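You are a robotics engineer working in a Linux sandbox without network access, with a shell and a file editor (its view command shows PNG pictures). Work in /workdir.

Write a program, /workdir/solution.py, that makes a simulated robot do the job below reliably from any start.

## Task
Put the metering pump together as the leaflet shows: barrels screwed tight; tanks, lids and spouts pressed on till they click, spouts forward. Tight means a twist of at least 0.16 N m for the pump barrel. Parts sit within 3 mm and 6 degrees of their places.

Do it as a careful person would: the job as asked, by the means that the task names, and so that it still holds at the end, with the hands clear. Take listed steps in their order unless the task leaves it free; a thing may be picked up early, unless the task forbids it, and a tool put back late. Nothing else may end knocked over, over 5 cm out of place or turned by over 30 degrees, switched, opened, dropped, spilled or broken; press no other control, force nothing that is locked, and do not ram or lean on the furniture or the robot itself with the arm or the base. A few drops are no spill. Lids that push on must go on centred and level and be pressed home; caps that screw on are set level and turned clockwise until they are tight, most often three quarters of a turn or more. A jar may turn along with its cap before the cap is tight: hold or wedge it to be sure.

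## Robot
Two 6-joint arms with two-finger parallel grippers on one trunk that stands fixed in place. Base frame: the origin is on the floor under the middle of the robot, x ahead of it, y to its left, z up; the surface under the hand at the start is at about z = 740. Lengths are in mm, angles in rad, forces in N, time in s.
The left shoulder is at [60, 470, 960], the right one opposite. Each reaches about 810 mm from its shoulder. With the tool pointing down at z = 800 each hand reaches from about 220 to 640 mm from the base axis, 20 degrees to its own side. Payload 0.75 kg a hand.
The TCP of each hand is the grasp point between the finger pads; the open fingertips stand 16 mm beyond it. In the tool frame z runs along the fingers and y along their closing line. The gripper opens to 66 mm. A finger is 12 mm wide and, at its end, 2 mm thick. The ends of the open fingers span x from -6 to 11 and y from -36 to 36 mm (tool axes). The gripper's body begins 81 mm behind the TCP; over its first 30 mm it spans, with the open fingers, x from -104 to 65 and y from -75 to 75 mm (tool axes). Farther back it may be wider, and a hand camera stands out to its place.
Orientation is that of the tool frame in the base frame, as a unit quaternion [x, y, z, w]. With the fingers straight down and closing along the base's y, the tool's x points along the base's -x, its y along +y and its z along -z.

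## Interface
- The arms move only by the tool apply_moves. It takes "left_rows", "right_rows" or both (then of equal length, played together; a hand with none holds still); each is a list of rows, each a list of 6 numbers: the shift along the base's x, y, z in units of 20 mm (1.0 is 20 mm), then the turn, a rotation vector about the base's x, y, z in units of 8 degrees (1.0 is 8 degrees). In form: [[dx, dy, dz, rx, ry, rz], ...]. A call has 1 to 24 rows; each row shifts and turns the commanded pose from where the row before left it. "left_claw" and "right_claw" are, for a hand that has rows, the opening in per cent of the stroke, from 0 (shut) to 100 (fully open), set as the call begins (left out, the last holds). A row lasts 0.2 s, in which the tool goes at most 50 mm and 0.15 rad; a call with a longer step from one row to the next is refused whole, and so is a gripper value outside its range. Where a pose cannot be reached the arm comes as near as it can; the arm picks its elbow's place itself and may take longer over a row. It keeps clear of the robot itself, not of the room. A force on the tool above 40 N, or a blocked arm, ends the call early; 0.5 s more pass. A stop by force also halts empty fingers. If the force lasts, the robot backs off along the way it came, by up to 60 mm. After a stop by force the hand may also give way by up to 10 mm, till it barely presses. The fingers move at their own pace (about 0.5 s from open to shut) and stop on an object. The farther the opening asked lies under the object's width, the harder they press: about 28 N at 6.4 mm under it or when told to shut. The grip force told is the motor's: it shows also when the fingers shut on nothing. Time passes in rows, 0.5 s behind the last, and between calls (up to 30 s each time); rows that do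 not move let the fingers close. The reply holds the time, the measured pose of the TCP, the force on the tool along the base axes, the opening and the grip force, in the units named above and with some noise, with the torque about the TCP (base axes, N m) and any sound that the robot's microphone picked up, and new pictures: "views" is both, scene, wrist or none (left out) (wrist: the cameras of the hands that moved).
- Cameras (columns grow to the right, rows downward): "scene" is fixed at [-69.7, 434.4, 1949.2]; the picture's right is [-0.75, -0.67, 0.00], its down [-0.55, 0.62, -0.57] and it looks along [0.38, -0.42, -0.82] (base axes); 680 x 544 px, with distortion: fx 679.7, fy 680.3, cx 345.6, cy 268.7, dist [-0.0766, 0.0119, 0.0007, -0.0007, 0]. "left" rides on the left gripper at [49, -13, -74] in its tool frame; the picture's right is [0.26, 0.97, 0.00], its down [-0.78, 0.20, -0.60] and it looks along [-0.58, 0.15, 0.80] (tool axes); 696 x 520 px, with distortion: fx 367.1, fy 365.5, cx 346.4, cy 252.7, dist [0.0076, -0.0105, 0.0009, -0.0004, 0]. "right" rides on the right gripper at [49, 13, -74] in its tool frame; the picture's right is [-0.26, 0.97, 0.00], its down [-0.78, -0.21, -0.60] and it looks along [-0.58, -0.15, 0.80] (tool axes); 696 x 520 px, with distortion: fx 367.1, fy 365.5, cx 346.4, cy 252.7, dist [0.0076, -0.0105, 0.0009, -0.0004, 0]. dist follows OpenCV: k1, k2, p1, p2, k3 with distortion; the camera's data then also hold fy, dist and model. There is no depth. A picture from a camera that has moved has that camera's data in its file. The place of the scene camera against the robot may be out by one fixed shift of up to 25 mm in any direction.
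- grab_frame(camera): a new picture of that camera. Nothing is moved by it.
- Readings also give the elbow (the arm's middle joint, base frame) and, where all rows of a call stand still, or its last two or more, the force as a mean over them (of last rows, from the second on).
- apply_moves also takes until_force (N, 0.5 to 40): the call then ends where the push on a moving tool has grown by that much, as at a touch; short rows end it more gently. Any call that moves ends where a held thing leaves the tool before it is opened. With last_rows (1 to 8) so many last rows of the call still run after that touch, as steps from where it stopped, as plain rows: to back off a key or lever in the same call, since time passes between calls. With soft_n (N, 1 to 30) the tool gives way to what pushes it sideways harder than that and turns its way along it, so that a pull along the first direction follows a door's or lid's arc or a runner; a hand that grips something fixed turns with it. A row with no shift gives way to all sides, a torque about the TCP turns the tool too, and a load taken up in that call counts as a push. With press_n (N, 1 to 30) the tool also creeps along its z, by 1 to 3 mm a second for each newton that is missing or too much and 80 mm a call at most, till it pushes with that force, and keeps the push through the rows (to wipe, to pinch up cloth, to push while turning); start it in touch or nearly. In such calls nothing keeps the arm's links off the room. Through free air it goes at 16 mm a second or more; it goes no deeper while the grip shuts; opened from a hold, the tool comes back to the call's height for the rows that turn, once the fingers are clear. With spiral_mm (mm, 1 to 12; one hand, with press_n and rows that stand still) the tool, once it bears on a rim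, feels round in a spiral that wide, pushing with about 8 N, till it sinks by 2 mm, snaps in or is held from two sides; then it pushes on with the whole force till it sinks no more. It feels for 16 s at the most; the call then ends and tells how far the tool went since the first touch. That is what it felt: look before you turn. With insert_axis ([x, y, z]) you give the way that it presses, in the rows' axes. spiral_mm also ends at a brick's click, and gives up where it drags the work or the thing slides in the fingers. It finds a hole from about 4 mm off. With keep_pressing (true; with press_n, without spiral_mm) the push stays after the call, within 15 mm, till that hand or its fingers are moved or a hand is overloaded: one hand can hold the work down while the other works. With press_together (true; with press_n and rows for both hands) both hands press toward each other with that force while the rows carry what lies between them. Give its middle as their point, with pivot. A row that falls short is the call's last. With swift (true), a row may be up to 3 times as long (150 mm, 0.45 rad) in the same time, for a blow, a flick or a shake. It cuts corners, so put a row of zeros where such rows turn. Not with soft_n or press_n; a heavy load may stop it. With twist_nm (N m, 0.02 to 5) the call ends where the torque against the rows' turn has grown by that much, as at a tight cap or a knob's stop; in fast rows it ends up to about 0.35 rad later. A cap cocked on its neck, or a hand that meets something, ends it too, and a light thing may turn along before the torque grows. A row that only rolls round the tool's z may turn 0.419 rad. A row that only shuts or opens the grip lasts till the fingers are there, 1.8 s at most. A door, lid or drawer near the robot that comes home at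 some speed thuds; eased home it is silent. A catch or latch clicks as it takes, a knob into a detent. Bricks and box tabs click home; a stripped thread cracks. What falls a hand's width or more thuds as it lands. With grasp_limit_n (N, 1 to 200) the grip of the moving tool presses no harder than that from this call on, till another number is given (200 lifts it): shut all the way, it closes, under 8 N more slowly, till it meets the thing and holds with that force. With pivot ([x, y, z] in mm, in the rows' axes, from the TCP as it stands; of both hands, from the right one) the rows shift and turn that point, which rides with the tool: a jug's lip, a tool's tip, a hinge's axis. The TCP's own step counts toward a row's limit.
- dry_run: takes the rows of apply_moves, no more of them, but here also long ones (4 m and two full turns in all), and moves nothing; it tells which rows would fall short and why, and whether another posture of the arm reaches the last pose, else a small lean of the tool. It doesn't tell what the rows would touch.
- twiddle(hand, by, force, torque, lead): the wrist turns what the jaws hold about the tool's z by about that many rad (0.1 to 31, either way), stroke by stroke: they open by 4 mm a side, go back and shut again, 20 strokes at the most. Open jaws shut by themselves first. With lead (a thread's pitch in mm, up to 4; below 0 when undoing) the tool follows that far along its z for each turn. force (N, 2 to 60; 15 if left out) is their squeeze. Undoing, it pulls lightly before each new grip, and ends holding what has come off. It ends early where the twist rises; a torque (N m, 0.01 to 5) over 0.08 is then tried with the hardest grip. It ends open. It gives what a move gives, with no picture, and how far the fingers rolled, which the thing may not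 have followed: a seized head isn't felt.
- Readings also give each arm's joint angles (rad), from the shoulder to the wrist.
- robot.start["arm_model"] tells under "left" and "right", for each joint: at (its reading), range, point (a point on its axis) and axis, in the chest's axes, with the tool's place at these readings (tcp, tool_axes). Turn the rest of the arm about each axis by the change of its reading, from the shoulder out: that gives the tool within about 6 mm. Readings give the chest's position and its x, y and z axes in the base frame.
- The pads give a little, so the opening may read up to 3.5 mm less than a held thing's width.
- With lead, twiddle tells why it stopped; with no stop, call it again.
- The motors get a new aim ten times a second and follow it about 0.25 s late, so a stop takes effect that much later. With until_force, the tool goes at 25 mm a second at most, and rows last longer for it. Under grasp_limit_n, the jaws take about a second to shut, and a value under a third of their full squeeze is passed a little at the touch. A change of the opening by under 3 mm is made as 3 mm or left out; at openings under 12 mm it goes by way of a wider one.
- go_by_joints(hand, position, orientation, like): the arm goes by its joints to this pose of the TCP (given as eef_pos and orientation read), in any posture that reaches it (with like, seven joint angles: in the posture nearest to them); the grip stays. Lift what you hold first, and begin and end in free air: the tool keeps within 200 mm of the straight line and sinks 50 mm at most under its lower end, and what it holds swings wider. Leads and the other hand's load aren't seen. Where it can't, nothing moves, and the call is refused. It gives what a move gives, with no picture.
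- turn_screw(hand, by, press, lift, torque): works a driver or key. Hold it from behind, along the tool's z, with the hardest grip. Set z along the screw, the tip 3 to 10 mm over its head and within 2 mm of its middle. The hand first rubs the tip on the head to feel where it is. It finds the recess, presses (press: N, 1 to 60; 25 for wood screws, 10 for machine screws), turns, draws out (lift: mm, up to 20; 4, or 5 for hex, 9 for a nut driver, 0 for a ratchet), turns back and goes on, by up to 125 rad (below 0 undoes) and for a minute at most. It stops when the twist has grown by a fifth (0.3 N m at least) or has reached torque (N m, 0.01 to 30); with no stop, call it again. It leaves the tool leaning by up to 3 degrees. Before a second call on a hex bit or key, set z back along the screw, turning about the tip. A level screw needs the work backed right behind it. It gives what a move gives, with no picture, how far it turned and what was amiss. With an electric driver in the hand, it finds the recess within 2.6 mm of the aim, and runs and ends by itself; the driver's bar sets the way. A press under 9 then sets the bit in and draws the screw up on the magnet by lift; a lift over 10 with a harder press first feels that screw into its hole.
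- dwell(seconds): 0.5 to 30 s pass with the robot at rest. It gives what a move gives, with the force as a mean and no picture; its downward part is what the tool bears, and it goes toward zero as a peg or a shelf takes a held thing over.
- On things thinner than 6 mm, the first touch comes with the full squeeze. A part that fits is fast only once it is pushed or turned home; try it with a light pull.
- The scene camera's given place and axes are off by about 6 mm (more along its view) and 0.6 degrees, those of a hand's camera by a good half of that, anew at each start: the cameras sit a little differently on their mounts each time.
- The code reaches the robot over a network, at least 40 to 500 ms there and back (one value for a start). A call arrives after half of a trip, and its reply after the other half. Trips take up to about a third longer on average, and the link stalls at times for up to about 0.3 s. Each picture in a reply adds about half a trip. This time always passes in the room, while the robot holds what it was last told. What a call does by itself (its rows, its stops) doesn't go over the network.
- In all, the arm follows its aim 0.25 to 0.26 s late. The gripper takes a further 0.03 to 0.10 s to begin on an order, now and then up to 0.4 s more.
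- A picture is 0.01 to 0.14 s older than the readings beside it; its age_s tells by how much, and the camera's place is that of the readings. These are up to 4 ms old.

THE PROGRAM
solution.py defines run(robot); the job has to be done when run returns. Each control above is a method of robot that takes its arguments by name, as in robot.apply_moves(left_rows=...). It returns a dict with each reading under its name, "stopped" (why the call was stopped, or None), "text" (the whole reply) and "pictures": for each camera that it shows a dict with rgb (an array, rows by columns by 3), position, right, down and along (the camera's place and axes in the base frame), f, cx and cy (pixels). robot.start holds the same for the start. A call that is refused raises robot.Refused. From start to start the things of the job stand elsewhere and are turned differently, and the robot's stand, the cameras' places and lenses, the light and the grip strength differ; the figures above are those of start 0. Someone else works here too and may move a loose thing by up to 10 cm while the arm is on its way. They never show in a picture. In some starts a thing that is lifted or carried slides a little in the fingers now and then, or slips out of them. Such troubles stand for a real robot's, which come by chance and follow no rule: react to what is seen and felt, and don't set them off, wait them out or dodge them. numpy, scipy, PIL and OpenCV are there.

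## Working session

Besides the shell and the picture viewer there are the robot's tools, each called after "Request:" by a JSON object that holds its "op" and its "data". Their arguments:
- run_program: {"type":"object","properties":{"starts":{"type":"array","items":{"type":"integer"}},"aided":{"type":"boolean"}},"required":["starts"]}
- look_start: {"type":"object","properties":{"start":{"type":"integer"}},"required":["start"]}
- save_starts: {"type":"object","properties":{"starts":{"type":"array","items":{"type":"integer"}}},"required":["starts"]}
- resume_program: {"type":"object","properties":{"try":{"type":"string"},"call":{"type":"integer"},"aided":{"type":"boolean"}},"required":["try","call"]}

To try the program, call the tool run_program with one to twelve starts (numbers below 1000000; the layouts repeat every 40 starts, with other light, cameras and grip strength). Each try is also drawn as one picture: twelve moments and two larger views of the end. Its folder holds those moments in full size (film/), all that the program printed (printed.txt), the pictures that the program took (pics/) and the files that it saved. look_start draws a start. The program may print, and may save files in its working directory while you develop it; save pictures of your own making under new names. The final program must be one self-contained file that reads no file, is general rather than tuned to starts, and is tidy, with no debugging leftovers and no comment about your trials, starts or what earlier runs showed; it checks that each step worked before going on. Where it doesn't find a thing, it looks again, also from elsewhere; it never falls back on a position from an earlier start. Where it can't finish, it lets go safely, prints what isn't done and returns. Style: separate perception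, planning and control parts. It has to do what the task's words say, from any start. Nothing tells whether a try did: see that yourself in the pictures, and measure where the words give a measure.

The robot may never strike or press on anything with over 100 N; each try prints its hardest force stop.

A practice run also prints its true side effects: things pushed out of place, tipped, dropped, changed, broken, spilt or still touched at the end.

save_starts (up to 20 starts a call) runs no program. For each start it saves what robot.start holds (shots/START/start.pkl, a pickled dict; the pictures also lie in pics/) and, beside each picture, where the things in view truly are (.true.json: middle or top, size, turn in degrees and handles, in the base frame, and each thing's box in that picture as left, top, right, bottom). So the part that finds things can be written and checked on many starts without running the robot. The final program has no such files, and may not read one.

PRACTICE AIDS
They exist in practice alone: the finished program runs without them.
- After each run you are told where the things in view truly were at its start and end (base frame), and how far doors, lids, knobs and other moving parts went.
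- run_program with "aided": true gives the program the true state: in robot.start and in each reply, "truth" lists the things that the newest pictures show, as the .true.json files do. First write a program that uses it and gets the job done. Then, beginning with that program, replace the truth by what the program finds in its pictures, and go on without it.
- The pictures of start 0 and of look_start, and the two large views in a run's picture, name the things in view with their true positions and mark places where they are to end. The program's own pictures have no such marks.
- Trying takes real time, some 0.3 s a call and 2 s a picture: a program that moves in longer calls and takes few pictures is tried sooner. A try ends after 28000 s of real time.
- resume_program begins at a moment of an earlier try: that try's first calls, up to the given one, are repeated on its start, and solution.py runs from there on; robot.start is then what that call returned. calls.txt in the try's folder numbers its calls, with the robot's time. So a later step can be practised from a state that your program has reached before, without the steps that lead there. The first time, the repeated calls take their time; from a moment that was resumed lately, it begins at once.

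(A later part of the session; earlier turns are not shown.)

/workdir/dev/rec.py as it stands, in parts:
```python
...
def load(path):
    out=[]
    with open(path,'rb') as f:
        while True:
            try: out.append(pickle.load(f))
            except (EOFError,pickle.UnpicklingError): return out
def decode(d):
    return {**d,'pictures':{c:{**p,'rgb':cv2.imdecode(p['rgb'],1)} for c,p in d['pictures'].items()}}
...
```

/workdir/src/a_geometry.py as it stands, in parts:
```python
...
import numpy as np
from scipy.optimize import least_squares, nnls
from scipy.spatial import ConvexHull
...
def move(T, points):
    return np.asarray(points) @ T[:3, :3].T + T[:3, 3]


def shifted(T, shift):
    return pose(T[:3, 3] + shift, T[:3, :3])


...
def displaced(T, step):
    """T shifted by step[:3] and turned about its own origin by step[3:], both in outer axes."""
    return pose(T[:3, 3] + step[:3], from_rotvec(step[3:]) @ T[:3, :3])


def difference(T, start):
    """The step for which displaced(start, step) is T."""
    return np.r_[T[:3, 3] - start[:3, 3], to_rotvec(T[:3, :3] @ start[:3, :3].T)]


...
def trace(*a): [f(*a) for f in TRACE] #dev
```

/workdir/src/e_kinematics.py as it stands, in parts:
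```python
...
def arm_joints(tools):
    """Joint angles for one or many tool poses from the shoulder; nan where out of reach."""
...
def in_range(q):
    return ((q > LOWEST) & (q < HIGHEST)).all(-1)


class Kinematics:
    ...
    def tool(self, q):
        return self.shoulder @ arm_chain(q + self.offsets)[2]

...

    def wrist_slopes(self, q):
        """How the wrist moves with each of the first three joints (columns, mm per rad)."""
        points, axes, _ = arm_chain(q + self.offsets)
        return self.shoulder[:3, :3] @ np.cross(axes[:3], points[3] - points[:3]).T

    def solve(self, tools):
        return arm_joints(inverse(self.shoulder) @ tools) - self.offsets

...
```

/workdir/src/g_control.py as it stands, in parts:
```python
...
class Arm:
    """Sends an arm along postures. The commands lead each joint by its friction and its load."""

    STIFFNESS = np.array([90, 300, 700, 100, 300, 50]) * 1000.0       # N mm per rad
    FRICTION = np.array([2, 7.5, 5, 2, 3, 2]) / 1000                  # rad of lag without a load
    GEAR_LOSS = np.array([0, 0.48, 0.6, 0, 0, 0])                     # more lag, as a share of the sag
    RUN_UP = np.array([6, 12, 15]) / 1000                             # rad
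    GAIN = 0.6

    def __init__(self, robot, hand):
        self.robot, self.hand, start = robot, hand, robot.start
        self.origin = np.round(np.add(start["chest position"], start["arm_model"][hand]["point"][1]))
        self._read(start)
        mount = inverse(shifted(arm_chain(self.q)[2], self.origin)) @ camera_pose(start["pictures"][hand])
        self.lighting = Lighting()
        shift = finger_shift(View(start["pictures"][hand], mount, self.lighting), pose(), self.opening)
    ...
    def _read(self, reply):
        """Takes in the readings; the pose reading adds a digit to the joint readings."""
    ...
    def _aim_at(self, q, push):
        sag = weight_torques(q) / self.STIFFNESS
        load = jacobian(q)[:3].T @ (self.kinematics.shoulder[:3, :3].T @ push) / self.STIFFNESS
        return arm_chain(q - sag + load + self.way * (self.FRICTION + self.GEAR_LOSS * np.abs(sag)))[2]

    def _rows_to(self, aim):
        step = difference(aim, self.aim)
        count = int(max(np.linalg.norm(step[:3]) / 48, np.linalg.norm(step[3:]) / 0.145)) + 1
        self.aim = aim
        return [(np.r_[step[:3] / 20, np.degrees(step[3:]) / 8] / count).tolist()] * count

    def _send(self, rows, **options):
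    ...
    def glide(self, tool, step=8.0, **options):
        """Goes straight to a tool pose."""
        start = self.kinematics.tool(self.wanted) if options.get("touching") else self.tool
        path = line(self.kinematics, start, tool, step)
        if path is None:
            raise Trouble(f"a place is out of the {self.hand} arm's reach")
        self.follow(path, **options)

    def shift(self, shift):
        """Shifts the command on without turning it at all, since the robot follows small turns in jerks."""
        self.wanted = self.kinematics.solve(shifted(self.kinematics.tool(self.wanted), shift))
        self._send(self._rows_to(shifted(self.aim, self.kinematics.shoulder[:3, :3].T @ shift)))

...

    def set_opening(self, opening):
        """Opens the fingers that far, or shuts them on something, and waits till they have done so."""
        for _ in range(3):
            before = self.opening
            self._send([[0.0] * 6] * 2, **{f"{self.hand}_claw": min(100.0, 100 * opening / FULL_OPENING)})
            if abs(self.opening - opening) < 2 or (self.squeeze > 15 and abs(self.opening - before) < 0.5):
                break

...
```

```bash
cd /workdir/dev; cat > an16.py <<'E'
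from rec import *
from g_control import *
run,hand,a,b=sys.argv[1],sys.argv[2],int(sys.argv[3]),int(sys.argv[4])
C=load(f'/workdir/runs/{run}/calls.pkl')
class R: start=decode(C[0][2])
arm=Arm(R,hand); aim=arm.aim; A0=arm_joints(aim); q0=arm.q; t0=0
f=lambda v,w=6: ''.join(f'{x:{w}.1f}' for x in v)
for n,(name,kw,r) in enumerate(C[1:],1):
    rows=kw.get(hand+'_rows',[])
    for row in rows: aim=displaced(aim,np.r_[np.array(row[:3])*20,np.radians(np.array(row[3:])*8)])
    arm._read(r); A=arm_joints(aim)
    if a<=n<b and rows:
        s=np.sum(rows,0); print(n,f'{r["t"]-t0:.2f}',len(rows),f(s[:3]*20,5),'|dA',f((A-A0)*1e3),'|dq',f((arm.q-q0)*1e3),'|lag',f((A-arm.q)*1e3))
    A0,q0,t0=A,arm.q,r['t']
E
python an16.py 022_start15 left 1 75
```

```text
1 5.40 23  58.4432.2 46.3 |dA 1085.5-462.5 475.4  -0.2 -25.2 820.8 |dq 1077.0-446.7 468.1   2.9 -24.1 816.9 |lag    8.5 -39.4   2.3  -2.8  -1.2   3.9
2 1.30 4 -29.0 44.1  0.9 |dA  147.8 -60.3  63.7  -0.0  -3.0 111.7 |dq  144.8 -63.3  64.2   4.1  -1.1 101.5 |lag   11.4 -36.4   1.8  -6.9  -3.1  14.1
4 5.50 24 103.3-460.6-166.2 |dA -1043.1 736.7-486.0  62.4-387.5-356.4 |dq -1031.4 711.6-473.8  58.0-384.2-342.5 |lag   -0.8 -10.0 -12.2  -2.8  -6.3   0.1
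5 1.50 5 -54.0-89.2-40.4 |dA -180.0 123.2 -80.7  10.2 -68.6 -60.8 |dq -181.2 127.6 -81.5  10.0 -68.9 -59.9 |lag    0.4 -14.4 -11.4  -2.5  -5.9  -0.9
6 1.40 4   4.3 -7.3 35.6 |dA    0.2  26.3-168.5  -8.7 147.0  11.5 |dq   -0.4  18.4-158.2  -6.7 134.5   6.3 |lag    0.9  -6.5 -21.7  -4.5   6.6   4.4
7 1.30 4  -0.8  8.8 -7.4 |dA    6.8 -61.8 141.2   5.9-108.8  -8.7 |dq    2.1  -7.3 110.5   1.7 -92.5  -4.3 |lag    5.6 -61.0   8.9  -0.2  -9.7   0.0
8 0.80 1  -7.4 -2.0  9.7 |dA  -13.0 -16.6  -3.2   1.7  22.6  -8.9 |dq   -4.8 -18.2   0.3   1.6   9.9 -10.8 |lag   -2.5 -59.4   5.5  -0.2   2.9   2.0
9 1.40 4  -1.0  0.6-30.7 |dA   -0.7  45.8  15.4   0.3 -23.7   5.3 |dq   -0.9   4.9   7.6   3.4 -10.3   1.3 |lag   -2.4 -18.5  13.3  -3.3 -10.4   5.9
10 0.70 1   1.4  0.8 -7.5 |dA    2.9   6.7  13.2  -0.0 -20.0   1.5 |dq   -0.1   2.8  14.0   0.1 -19.4   0.2 |lag    0.6 -14.6  12.5  -3.3 -11.0   7.3
11 0.80 1   1.4  0.9 -4.1 |dA    3.1   3.7   7.2  -0.3 -11.2   2.4 |dq   -0.0   1.9  14.0   0.0 -15.2   0.9 |lag    3.7 -12.8   5.8  -3.6  -7.0   8.8
12 0.80 1   1.6  0.7 -1.9 |dA    3.2   3.4   0.2  -0.5  -3.8   3.0 |dq    2.5   7.7   0.4  -0.1  -2.1   3.4 |lag    4.4 -17.1   5.6  -4.0  -8.7   8.4
13 0.70 1   1.0  0.2 -2.1 |dA    1.6   3.8   0.1  -0.2  -4.0   1.4 |dq    2.4   1.6   0.5   0.5  -7.4   2.0 |lag    3.7 -14.8   5.2  -4.8  -5.3   7.9
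14 0.80 1   0.0  0.0 -2.0 |dA    0.0   1.8   3.5   0.1  -5.3  -0.4 |dq    0.5   1.1   3.9  -0.3  -6.3   0.1 |lag    3.2 -14.1   4.8  -4.3  -4.3   7.4
15 0.80 1   0.0  0.0 -2.0 |dA    0.0   1.8   3.4   0.2  -5.3  -0.4 |dq    0.0   3.0   1.8   0.0  -4.0  -0.1 |lag    3.1 -15.3   6.4  -4.2  -5.6   7.1
16 0.70 1   0.0  0.0 -2.0 |dA    0.0   1.9   3.4   0.2  -5.2  -0.4 |dq   -0.2   6.2   0.1   0.0  -1.9  -0.2 |lag    3.3 -19.6   9.7  -4.0  -8.9   6.8
17 1.80 6 -14.8-18.4 74.2 |dA  -41.2 -60.3-133.0   2.2 142.8 -35.4 |dq  -38.6 -21.8-114.5   1.6 135.1 -28.3 |lag    0.7 -58.2  -8.9  -3.4  -1.3  -0.2
18 1.50 5  14.7 18.9-54.9 |dA   43.6  42.3 100.1 -10.0 -91.8  36.7 |dq   41.2  -0.2  88.0  -8.2 -90.0  32.3 |lag    3.1 -15.6   3.2  -5.1  -3.1   4.2
19 1.00 2  -3.2 -7.7 38.5 |dA  -14.8 -49.1 -33.2   6.6  30.4 -13.9 |dq  -10.8 -14.4  -3.3   6.2  14.6  -9.8 |lag   -0.9 -50.3 -26.8  -4.8  12.7   0.1
20 1.40 4   2.5  1.4-31.0 |dA    6.9  52.2   4.1  -5.8 -18.0   5.6 |dq    0.6  14.2 -18.7  -4.7   3.2   0.0 |lag    5.4 -12.4  -3.9  -5.9  -8.6   5.6
21 0.70 1   1.8  2.7 -9.3 |dA    5.7   1.8  28.2  -0.5 -30.2   3.9 |dq    7.6   4.4  18.9  -2.2 -33.0   6.1 |lag    3.5 -15.0   5.3  -4.1  -5.8   3.5
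22 0.80 1  -0.4  1.9 -8.5 |dA    1.6  -0.6  30.0   0.4 -29.5  -0.4 |dq    1.3   0.2  29.9   0.4 -28.0  -0.2 |lag    3.8 -15.8   5.5  -4.1  -7.2   3.4
23 0.80 1   0.1  0.6 -2.4 |dA    0.8   0.0   8.0   0.0  -8.1   0.3 |dq    0.7   0.1   7.0  -0.3  -8.1   0.1 |lag    3.9 -15.9   6.5  -3.8  -7.3   3.6
24 0.80 1   0.0  0.4 -1.5 |dA    0.5   0.1   5.1   0.0  -5.1   0.2 |dq    0.2   0.4   1.0  -0.4  -1.7   0.1 |lag    4.2 -16.2  10.5  -3.4 -10.7   3.7
25 0.70 1   0.0  0.4 -1.5 |dA    0.5   0.1   4.8   0.0  -4.9   0.1 |dq    1.2   1.2   2.3   0.3  -4.5   0.3 |lag    3.5 -17.3  13.0  -3.7 -11.2   3.5
26 0.80 1  -0.2  0.3 -1.6 |dA    0.0   0.1   5.2   0.1  -5.3  -0.4 |dq    0.6   0.3   8.3  -0.2  -6.9   0.0 |lag    2.8 -17.4   9.9  -3.3  -9.7   3.1
27 0.70 1   0.0  0.0 -2.0 |dA    0.0   1.9   3.3   0.1  -5.2  -0.4 |dq    0.2   0.1   4.3   0.0  -4.0  -0.0 |lag    2.7 -15.6   8.9  -3.2 -10.9   2.8
28 0.80 1   0.0  0.0 -2.0 |dA    0.0   2.0   3.2   0.1  -5.2  -0.4 |dq    0.2   0.8   6.7   0.1  -7.6  -0.1 |lag    2.4 -14.4   5.5  -3.1  -8.4   2.5
29 0.80 1   0.0  0.0 -2.0 |dA    0.0   2.0   3.2   0.2  -5.1  -0.4 |dq   -0.2   0.9   1.3  -0.0  -2.9  -0.1 |lag    2.6 -13.3   7.4  -2.9 -10.7   2.2
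30 1.70 6  11.0 10.9 74.2 |dA   27.8 -84.4 -93.1  -6.9 142.4  38.1 |dq   27.9 -38.1 -77.9  -9.1 126.8  39.9 |lag    2.5 -59.7  -7.8  -0.7   5.0   0.4
31 1.40 4 -13.6-10.8-50.2 |dA  -34.4  71.3  33.5  13.9 -50.6 -40.3 |dq  -29.3  25.2  27.5  13.5 -37.9 -36.6 |lag   -2.6 -13.5  -1.8  -0.3  -7.8  -3.3
32 1.00 2  -0.7-10.0 38.4 |dA  -11.7 -39.4 -49.7   0.5  29.6  -9.9 |dq  -12.5   1.3 -55.2   2.4  24.2 -10.6 |lag   -1.8 -54.2   3.7  -2.2  -2.4  -2.6
33 1.70 6  -2.7  9.5-44.7 |dA    8.3  39.7  69.8  -5.5 -46.4   5.8 |dq    0.1   5.1  57.0  -2.6 -38.2  -1.6 |lag    6.4 -19.5  16.5  -5.1 -10.6   4.8
34 0.80 1   3.5  1.3 -5.1 |dA    6.6   9.1   0.7  -0.9 -10.2   6.2 |dq    4.5  11.1  -0.4  -0.1  -9.5   3.1 |lag    8.5 -21.5  17.6  -5.9 -11.3   7.9
35 0.70 1   1.9  0.9 -2.0 |dA    3.8   3.7   0.1  -0.6  -4.1   3.7 |dq    4.8   0.6   6.3   0.2  -8.3   6.2 |lag    7.4 -18.4  11.5  -6.7  -7.0   5.3
36 0.80 1   0.5 -0.1 -1.7 |dA    0.6   3.1   0.1  -0.0  -3.2   0.5 |dq    0.8   0.4   8.1  -0.5  -5.2   0.1 |lag    7.3 -15.7   3.4  -6.2  -5.1   5.7
37 0.80 1   0.6 -0.5 -3.5 |dA    0.3   6.5   0.0   0.1  -6.5  -0.1 |dq    1.7   4.6   2.2  -0.1  -6.7   1.1 |lag    6.0 -13.8   1.3  -6.0  -4.9   4.5
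38 0.70 1   0.3 -0.4 -2.3 |dA   -0.0   4.3  -0.1   0.1  -4.2  -0.3 |dq    0.2   2.9  -0.3   0.4  -3.8  -0.0 |lag    5.8 -12.5   1.5  -6.3  -5.2   4.2
39 0.80 1   0.1 -0.1 -0.8 |dA   -0.0   1.6  -0.0   0.0  -1.5  -0.1 |dq    0.0   2.2   0.3   0.5  -0.1  -0.1 |lag    5.8 -13.1   1.2  -6.8  -6.6   4.2
40 0.80 1   0.2 -0.2 -1.2 |dA   -0.0   2.4  -0.1   0.1  -2.3  -0.2 |dq    1.0   1.7  -0.4  -0.4  -2.1   1.7 |lag    4.7 -12.5   1.5  -6.3  -6.8   2.3
41 0.70 1   0.0  0.0 -2.0 |dA    0.0   1.9   3.2   0.1  -5.2  -0.4 |dq    0.3   2.4   0.9  -0.3  -7.3  -0.6 |lag    4.4 -12.9   3.8  -5.9  -4.7   2.6
42 0.80 1   0.0  0.0 -2.0 |dA    0.0   2.0   3.2   0.1  -5.1  -0.4 |dq    0.2   5.6   1.2  -0.1  -1.4   0.4 |lag    4.2 -16.6   5.8  -5.7  -8.4   1.8
43 0.70 1   0.0  0.0 -2.0 |dA    0.0   2.0   3.1   0.1  -5.1  -0.4 |dq    0.2   0.1   1.8   0.0  -5.2   0.1 |lag    4.1 -14.7   7.1  -5.6  -8.3   1.3
44 1.90 6   4.1  5.4 82.2 |dA   12.0-108.5 -72.6  -4.6 124.2  20.1 |dq   15.8 -52.9 -81.1  -8.7 131.1  26.2 |lag    0.3 -70.3  15.6  -1.5 -15.2  -4.8
45 1.40 4  -9.5 -6.1-54.2 |dA  -22.6  65.2  58.6  10.7 -74.2 -29.9 |dq  -20.8  13.7  61.5  10.1 -81.8 -28.1 |lag   -1.6 -18.9  12.6  -0.8  -7.7  -6.6
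46 0.90 2  -1.2 -7.2 37.8 |dA   -8.0 -44.3 -40.5  -4.3  33.4  -7.6 |dq   -7.3  -0.4 -26.2   0.2  24.1 -11.9 |lag   -2.3 -62.7  -1.7  -5.3   1.6  -2.3
47 1.40 4  -0.2  6.6-36.2 |dA    7.0  44.5  34.1  -1.0 -23.7   8.4 |dq    1.0  -0.5  26.0  -1.8 -17.4  -0.7 |lag    3.7 -17.6   6.4  -4.5  -4.7   6.8
48 0.80 1   4.1  0.6 -9.4 |dA    6.8  16.3   1.9  -0.8 -18.7   5.8 |dq    4.8  11.2   1.8  -0.5 -15.9   4.0 |lag    5.7 -12.5   6.6  -4.9  -7.5   8.6
49 0.70 1   1.7  0.5 -2.9 |dA    3.0   5.2   0.3  -0.4  -5.6   2.7 |dq    3.2   4.6   1.8   0.3  -8.8   2.9 |lag    5.5 -11.8   5.1  -5.5  -4.4   8.4
50 0.80 1   0.0  0.0 -2.0 |dA    0.0   1.7   3.6   0.1  -5.3  -0.4 |dq    1.0   0.3   9.2  -0.2  -8.3   0.1 |lag    4.5 -10.4  -0.5  -5.3  -1.4   7.9
51 0.80 1   0.0  0.0 -2.0 |dA    0.0   1.8   3.5   0.1  -5.3  -0.4 |dq   -0.1   0.5   7.2  -0.1  -7.2  -0.2 |lag    4.6  -9.1  -4.1  -5.0   0.5   7.8
52 0.70 1   0.0  0.0 -2.0 |dA    0.0   1.8   3.5   0.1  -5.3  -0.4 |dq   -0.1   3.9  -0.6   0.1  -0.2  -0.1 |lag    4.7 -11.2  -0.0  -5.0  -4.6   7.5
53 1.60 5   2.9  9.9 72.4 |dA   15.4-117.0 -25.7  -4.3  87.4  24.4 |dq   13.5 -77.0  -4.8  -1.3  78.7  19.8 |lag    6.5 -51.2 -20.9  -8.0   4.1  12.1
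54 1.40 4  -1.4-15.3-49.3 |dA  -18.6 104.8 -27.7   2.0 -41.8 -19.1 |dq   -8.3  61.6 -28.1  -4.4 -34.7  -8.5 |lag   -3.8  -8.0 -20.6  -1.6  -3.1   1.4
55 0.90 2  -5.4 -4.3 30.8 |dA  -14.9 -47.9 -11.1   8.9  23.5 -13.4 |dq  -17.0   0.4 -24.9   9.3  23.8 -15.7 |lag   -1.8 -56.2  -6.8  -2.0  -3.4   3.8
56 1.60 4   0.8  5.3-12.9 |dA    8.7  -1.1  43.5  -6.0 -31.4   7.9 |dq    2.1  -2.0  31.8  -3.2 -25.7   6.9 |lag    4.8 -55.4   4.9  -4.9  -9.1   4.8
57 0.70 1   4.0  1.4 -7.9 |dA    7.4  10.6   7.5  -1.3 -18.6   6.6 |dq    7.1  -0.0   9.9   0.4 -23.4   5.5 |lag    5.2 -44.8   2.5  -6.5  -4.2   5.9
58 0.80 1   0.1  1.0 -5.9 |dA    1.4   0.7  18.7   0.2 -19.5   0.1 |dq    1.2  -0.3  19.4  -1.0 -20.2  -0.0 |lag    5.4 -43.7   1.8  -5.3  -3.5   5.9
59 0.80 1   0.3  0.3 -1.5 |dA    0.8   1.0   3.2  -0.1  -4.3   0.6 |dq   -0.3  -0.1   3.9   0.3  -5.1  -0.2 |lag    6.5 -42.6   1.1  -5.7  -2.7   6.7
60 0.70 1   0.4  0.4 -0.7 |dA    1.0   0.2   1.9  -0.2  -2.2   0.9 |dq    0.1  -0.6   1.1   0.0  -0.6   0.0 |lag    7.4 -41.8   1.9  -5.9  -4.3   7.7
61 0.80 1   0.4  0.3 -0.7 |dA    0.9   0.6   1.1  -0.2  -1.8   0.9 |dq    2.4  -0.7   2.3   0.1  -3.3   1.4 |lag    6.0 -40.4   0.7  -6.2  -2.8   7.1
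62 0.80 1   0.0  0.0 -2.0 |dA    0.0   1.5   4.0   0.1  -5.5  -0.4 |dq   -0.2  -0.1   5.2   0.4  -6.4   1.1 |lag    6.2 -38.8  -0.5  -6.5  -1.9   5.7
63 0.70 1   0.0  0.0 -2.0 |dA    0.0   1.6   3.9   0.2  -5.5  -0.4 |dq    0.4   0.0   5.3  -0.3  -5.5  -0.6 |lag    5.8 -37.3  -1.8  -6.1  -1.9   5.9
64 0.80 1   0.0  0.0 -2.0 |dA    0.0   1.6   3.9   0.2  -5.5  -0.4 |dq   -0.1  -0.2   5.4  -0.0  -6.9  -0.2 |lag    5.9 -35.5  -3.4  -5.9  -0.4   5.7
65 1.50 5   7.1-17.7 29.1 |dA   -9.3 108.0-300.3  -2.4 222.2   6.0 |dq   -2.2  82.0-281.4  -4.1 210.6   5.4 |lag   -1.2  -9.5 -22.3  -4.1  11.1   6.3
66 1.60 5  -9.9 15.1 -5.3 |dA    0.8-121.2 243.9   6.8-150.3 -12.5 |dq   -2.8 -71.7 218.2   4.3-136.3 -10.4 |lag    2.4 -59.0   3.4  -1.6  -2.8   4.2
67 1.00 2  -2.0 -3.1 14.1 |dA   -6.2 -11.3 -25.3   0.2  24.8  -5.9 |dq   -5.0 -12.7  -8.9   5.0  16.5  -5.0 |lag    1.2 -57.5 -13.0  -6.3   5.5   3.3
68 1.30 4  -1.3  4.9-37.1 |dA    5.7  46.2  33.7  -6.7 -26.2   0.2 |dq    0.7   4.3   8.8  -1.5 -11.0   0.1 |lag    6.2 -15.6  11.9 -11.5  -9.8   3.3
69 0.80 1   2.4  1.4-10.6 |dA    5.1  10.1  17.5  -0.3 -27.8   3.4 |dq    4.8  10.0  17.2  -0.5 -27.7   3.0 |lag    6.5 -15.5  12.2 -11.3 -10.0   3.8
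70 0.80 1   0.6  0.4 -2.2 |dA    1.4   2.2   3.5  -0.1  -5.8   1.1 |dq    0.3   3.9   2.6   0.1  -6.5  -0.1 |lag    7.6 -17.2  13.1 -11.5  -9.3   4.9
71 0.70 1   0.4  0.5 -0.5 |dA    1.1   0.0   1.8  -0.2  -1.8   1.1 |dq    2.7  -0.1   5.1   0.1  -3.4   2.1 |lag    6.1 -17.1   9.8 -11.8  -7.7   3.9
72 0.80 1   0.1 -0.2 -0.9 |dA   -0.0   1.6   0.1   0.0  -1.7  -0.1 |dq    0.1   0.7  10.1  -0.0  -6.2   0.5 |lag    6.0 -16.2  -0.2 -11.7  -3.2   3.3
73 0.90 1   0.5 -0.7 -4.1 |dA   -0.0   7.4   0.1   0.2  -7.5  -0.5 |dq    0.4   3.1   3.1  -3.5 -10.4  -2.5 |lag    5.5 -11.9  -3.2  -8.0  -0.3   5.3
74 0.70 1   0.0  0.0 -2.0 |dA    0.0   1.8   3.4   0.1  -5.2  -0.4 |dq    0.6   5.0   0.7  -0.1   0.2   0.1 |lag    4.9 -15.0  -0.5  -7.7  -5.8   4.8
```

```bash
cd /workdir; python - <<'E'
def sub(f,*pairs):
    s=open('src/'+f).read()
    for a,b in pairs:
        assert s.count(a)==1,(f,a,s.count(a))
        s=s.replace(a,b)
    open('src/'+f,'w').write(s)
s=open('src/g_control.py').read()
a=s.index('    def shift(self'); b=s.index('    def set_opening')
s=s[:a]+'''    def advance(self, shift, **options):
        """Shifts the wanted pose on, whatever the hand may touch."""
        self.glide(shifted(self.kinematics.tool(self.wanted), shift), touching=True, rest=0, **options)

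    def settle(self, tool, point, tolerance):
        """Comes down to a tool pose again and again, until a point (in tool axes) is over its place.

        Each joint makes a short run-up, so that its friction acts the same way every time and further on.
        """
        self.way = np.where(self.kinematics.solve(shifted(tool, -3 * Z)) > self.kinematics.solve(tool), 1, -1)
        offset, run_up = 0 * Z, self.way * self.RUN_UP
        for gain in (0.9, 0.7, 0.6, 0.5, 0.4, 0.4, 0.4, 0.4):
            wanted = self.kinematics.solve(shifted(tool, offset))
            if not in_range(wanted, spare=0):
                break
            self.wanted, self.way = wanted, -self.way
            rows = self._rows_to(self._aim_at(wanted - run_up, 0 * Z)) + [[0.0] * 6]
            self.way = -self.way
            for share in (1, 0.6, 0.3, 0):
                rows += self._rows_to(self._aim_at(wanted - share * run_up, 0 * Z))
            self._send(rows)
            miss = move(self.tool, point) - move(tool, point)
            trace('    settle', miss, np.degrees(difference(self.tool, tool)[3:])) #dev
            if np.linalg.norm(miss * [1, 1, 0.2]) < tolerance:
                break
            offset = offset - gain * np.clip(miss, -4, 4)
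        self.wanted = self.q

'''+s[b:]
s=s.replace("RUN_UP = np.array([6, 12, 15]) / 1000                             # rad\n    GAIN = 0.6","RUN_UP = np.array([4, 12, 7, 5, 5, 5]) / 1000                     # rad")
open('src/g_control.py','w').write(s)
sub('a_geometry.py',("import least_squares, nnls","import least_squares"))
s=open('src/e_kinematics.py').read(); a=s.index('    def wrist_slopes'); b=s.index('    def solve(')
open('src/e_kinematics.py','w').write(s[:a]+s[b:])
E
grep -n "in_range" src/*.py; cat dev/t_plan.py | head -60
```

```text
src/e_kinematics.py:56:def in_range(q):
src/f2_plan.py:258:        if in_range(postures).all() and min(space.clearance(kinematics, q, opening, load) for q in postures) > 16:
src/f_space.py:93:    return path if in_range(path).all() and np.abs(np.diff(path, axis=0)).max(initial=0) < 0.5 else None
src/f_space.py:119:                if not (in_range(via) and clear(last, via, margin) and gap(via) > margin):
src/f_space.py:144:    return np.where(in_range(q), cost, np.inf)
src/g_control.py:126:            if not in_range(wanted, spare=0):
src/j_fitter.py:181:                if not (in_range(q).all() and np.abs(q - last).max() < 0.4
from fake import *
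def true_world(T):
    W=World()
    for t in T:
        k=kind_of(t)
        if not k: continue
        P=true_pose(t); free=[p for p in W.parts if p.kind is k and p.pose is None]
        if free and not any(p.pose is not None and np.linalg.norm(p.pose[:3,3]-P[:3,3])<5 for p in W.parts): free[0].pose=P; W.note_peg(free[0])
    W.holders+=[Part(RACK,pose([-66,-290,0])),Part(PEG,pose([-51,300,0])),Part(PEG,pose([-51,370,0]))]
    leaf=[t for t in T if 'leaflet' in t['name']]
    if leaf: R=rot_z(np.radians(leaf[0]['yaw']+90)); W.leaflet=(LEAFLET,pose(leaf[0]['c']*[1,1,0]-R[:,0]*52-10*Z,R@rot_y(LEAFLET_LEAN)))
    else: W.leaflet=(LEAFLET,pose([max([262]+[p.centre[0]+75 for p in W.parts if p.pose is not None and abs(p.centre[1])<260]),0,-10],rot_y(LEAFLET_LEAN)))
    return W
if __name__=='__main__':
  for k in map(int,sys.argv[1:]):
    B,T=layout(k); arms=[FakeArm(h,B) for h in('left','right')]; W=true_world(T); print('==',k,B[:2].astype(int),end=' ')
    while steps:=W.open_steps():
        step=sorted(steps[0],key=lambda t:t[1]*(1 if t[0] is SPOUT or B[1]>=0 else -1)); kind,side=step[0]; t0=time.time(); txt=''
        P=[p for p in W.parts if p.kind is kind and not p.mounted]; K=[p for p in P if p.pose is not None]
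        if not K: p=P[0]; txt='?'
        for n in range(6*bool(K)):
            seat=seat_station(W,K[0],side); legs=[(p,plan_way(arms,W,p,seat)) for p in K]; legs=[l for l in legs if l[1]]
            if not legs and (r:=plan_room(arms,W,K[0],seat)): legs=[r]; txt+=f'[{r[0].kind.name}->{r[1].visits[1].pose[:2,3].astype(int)}]'
            if not legs: p=K[0]; txt+=f'FAIL{p.pose[:3,3].astype(int)}'; break
            p,leg=min(legs,key=lambda l:l[1].cost); a,b=leg.visits[:2]; G=a.grasp.tool; arm=a.arm; kin=arm.kinematics
            txt+=f"{arm.hand[0]}{np.degrees(np.arctan2(-G[2,0],-G[2,2])):.0f}"+('t' if a.grasp.width==6 else '')
            sp=Space(W.bodies()); q=kin.solve(a.grasp.standoff(a.tool))
            if route(kin,sp,arm.parked,q,a.grasp.opening) is None: txt+='!in'
            p.pose=None; sp=Space(W.bodies())
            if route(kin,sp,kin.solve(shifted(a.tool,Z*a.station.lift)),kin.solve(shifted(b.tool,Z*b.station.lift)),a.grasp.width,(kind.shape,inverse(G))) is None: txt+='!carry'
            p.pose=b.pose; sp=Space(W.bodies())
            if route(kin,sp,kin.solve(a.grasp.standoff(b.tool)),arm.parked,a.grasp.opening) is None: txt+='!out'
            if b.station is seat: break
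            txt+='>'
        p.pose=W.seat(kind,side); p.side=side
        print(f"{kind.family[:2]}{'+' if side>0 else '-'}{txt}"+(f"({time.time()-t0:.0f}s)" if time.time()-t0>6 else ''),end=' ',flush=True)
    print()
```

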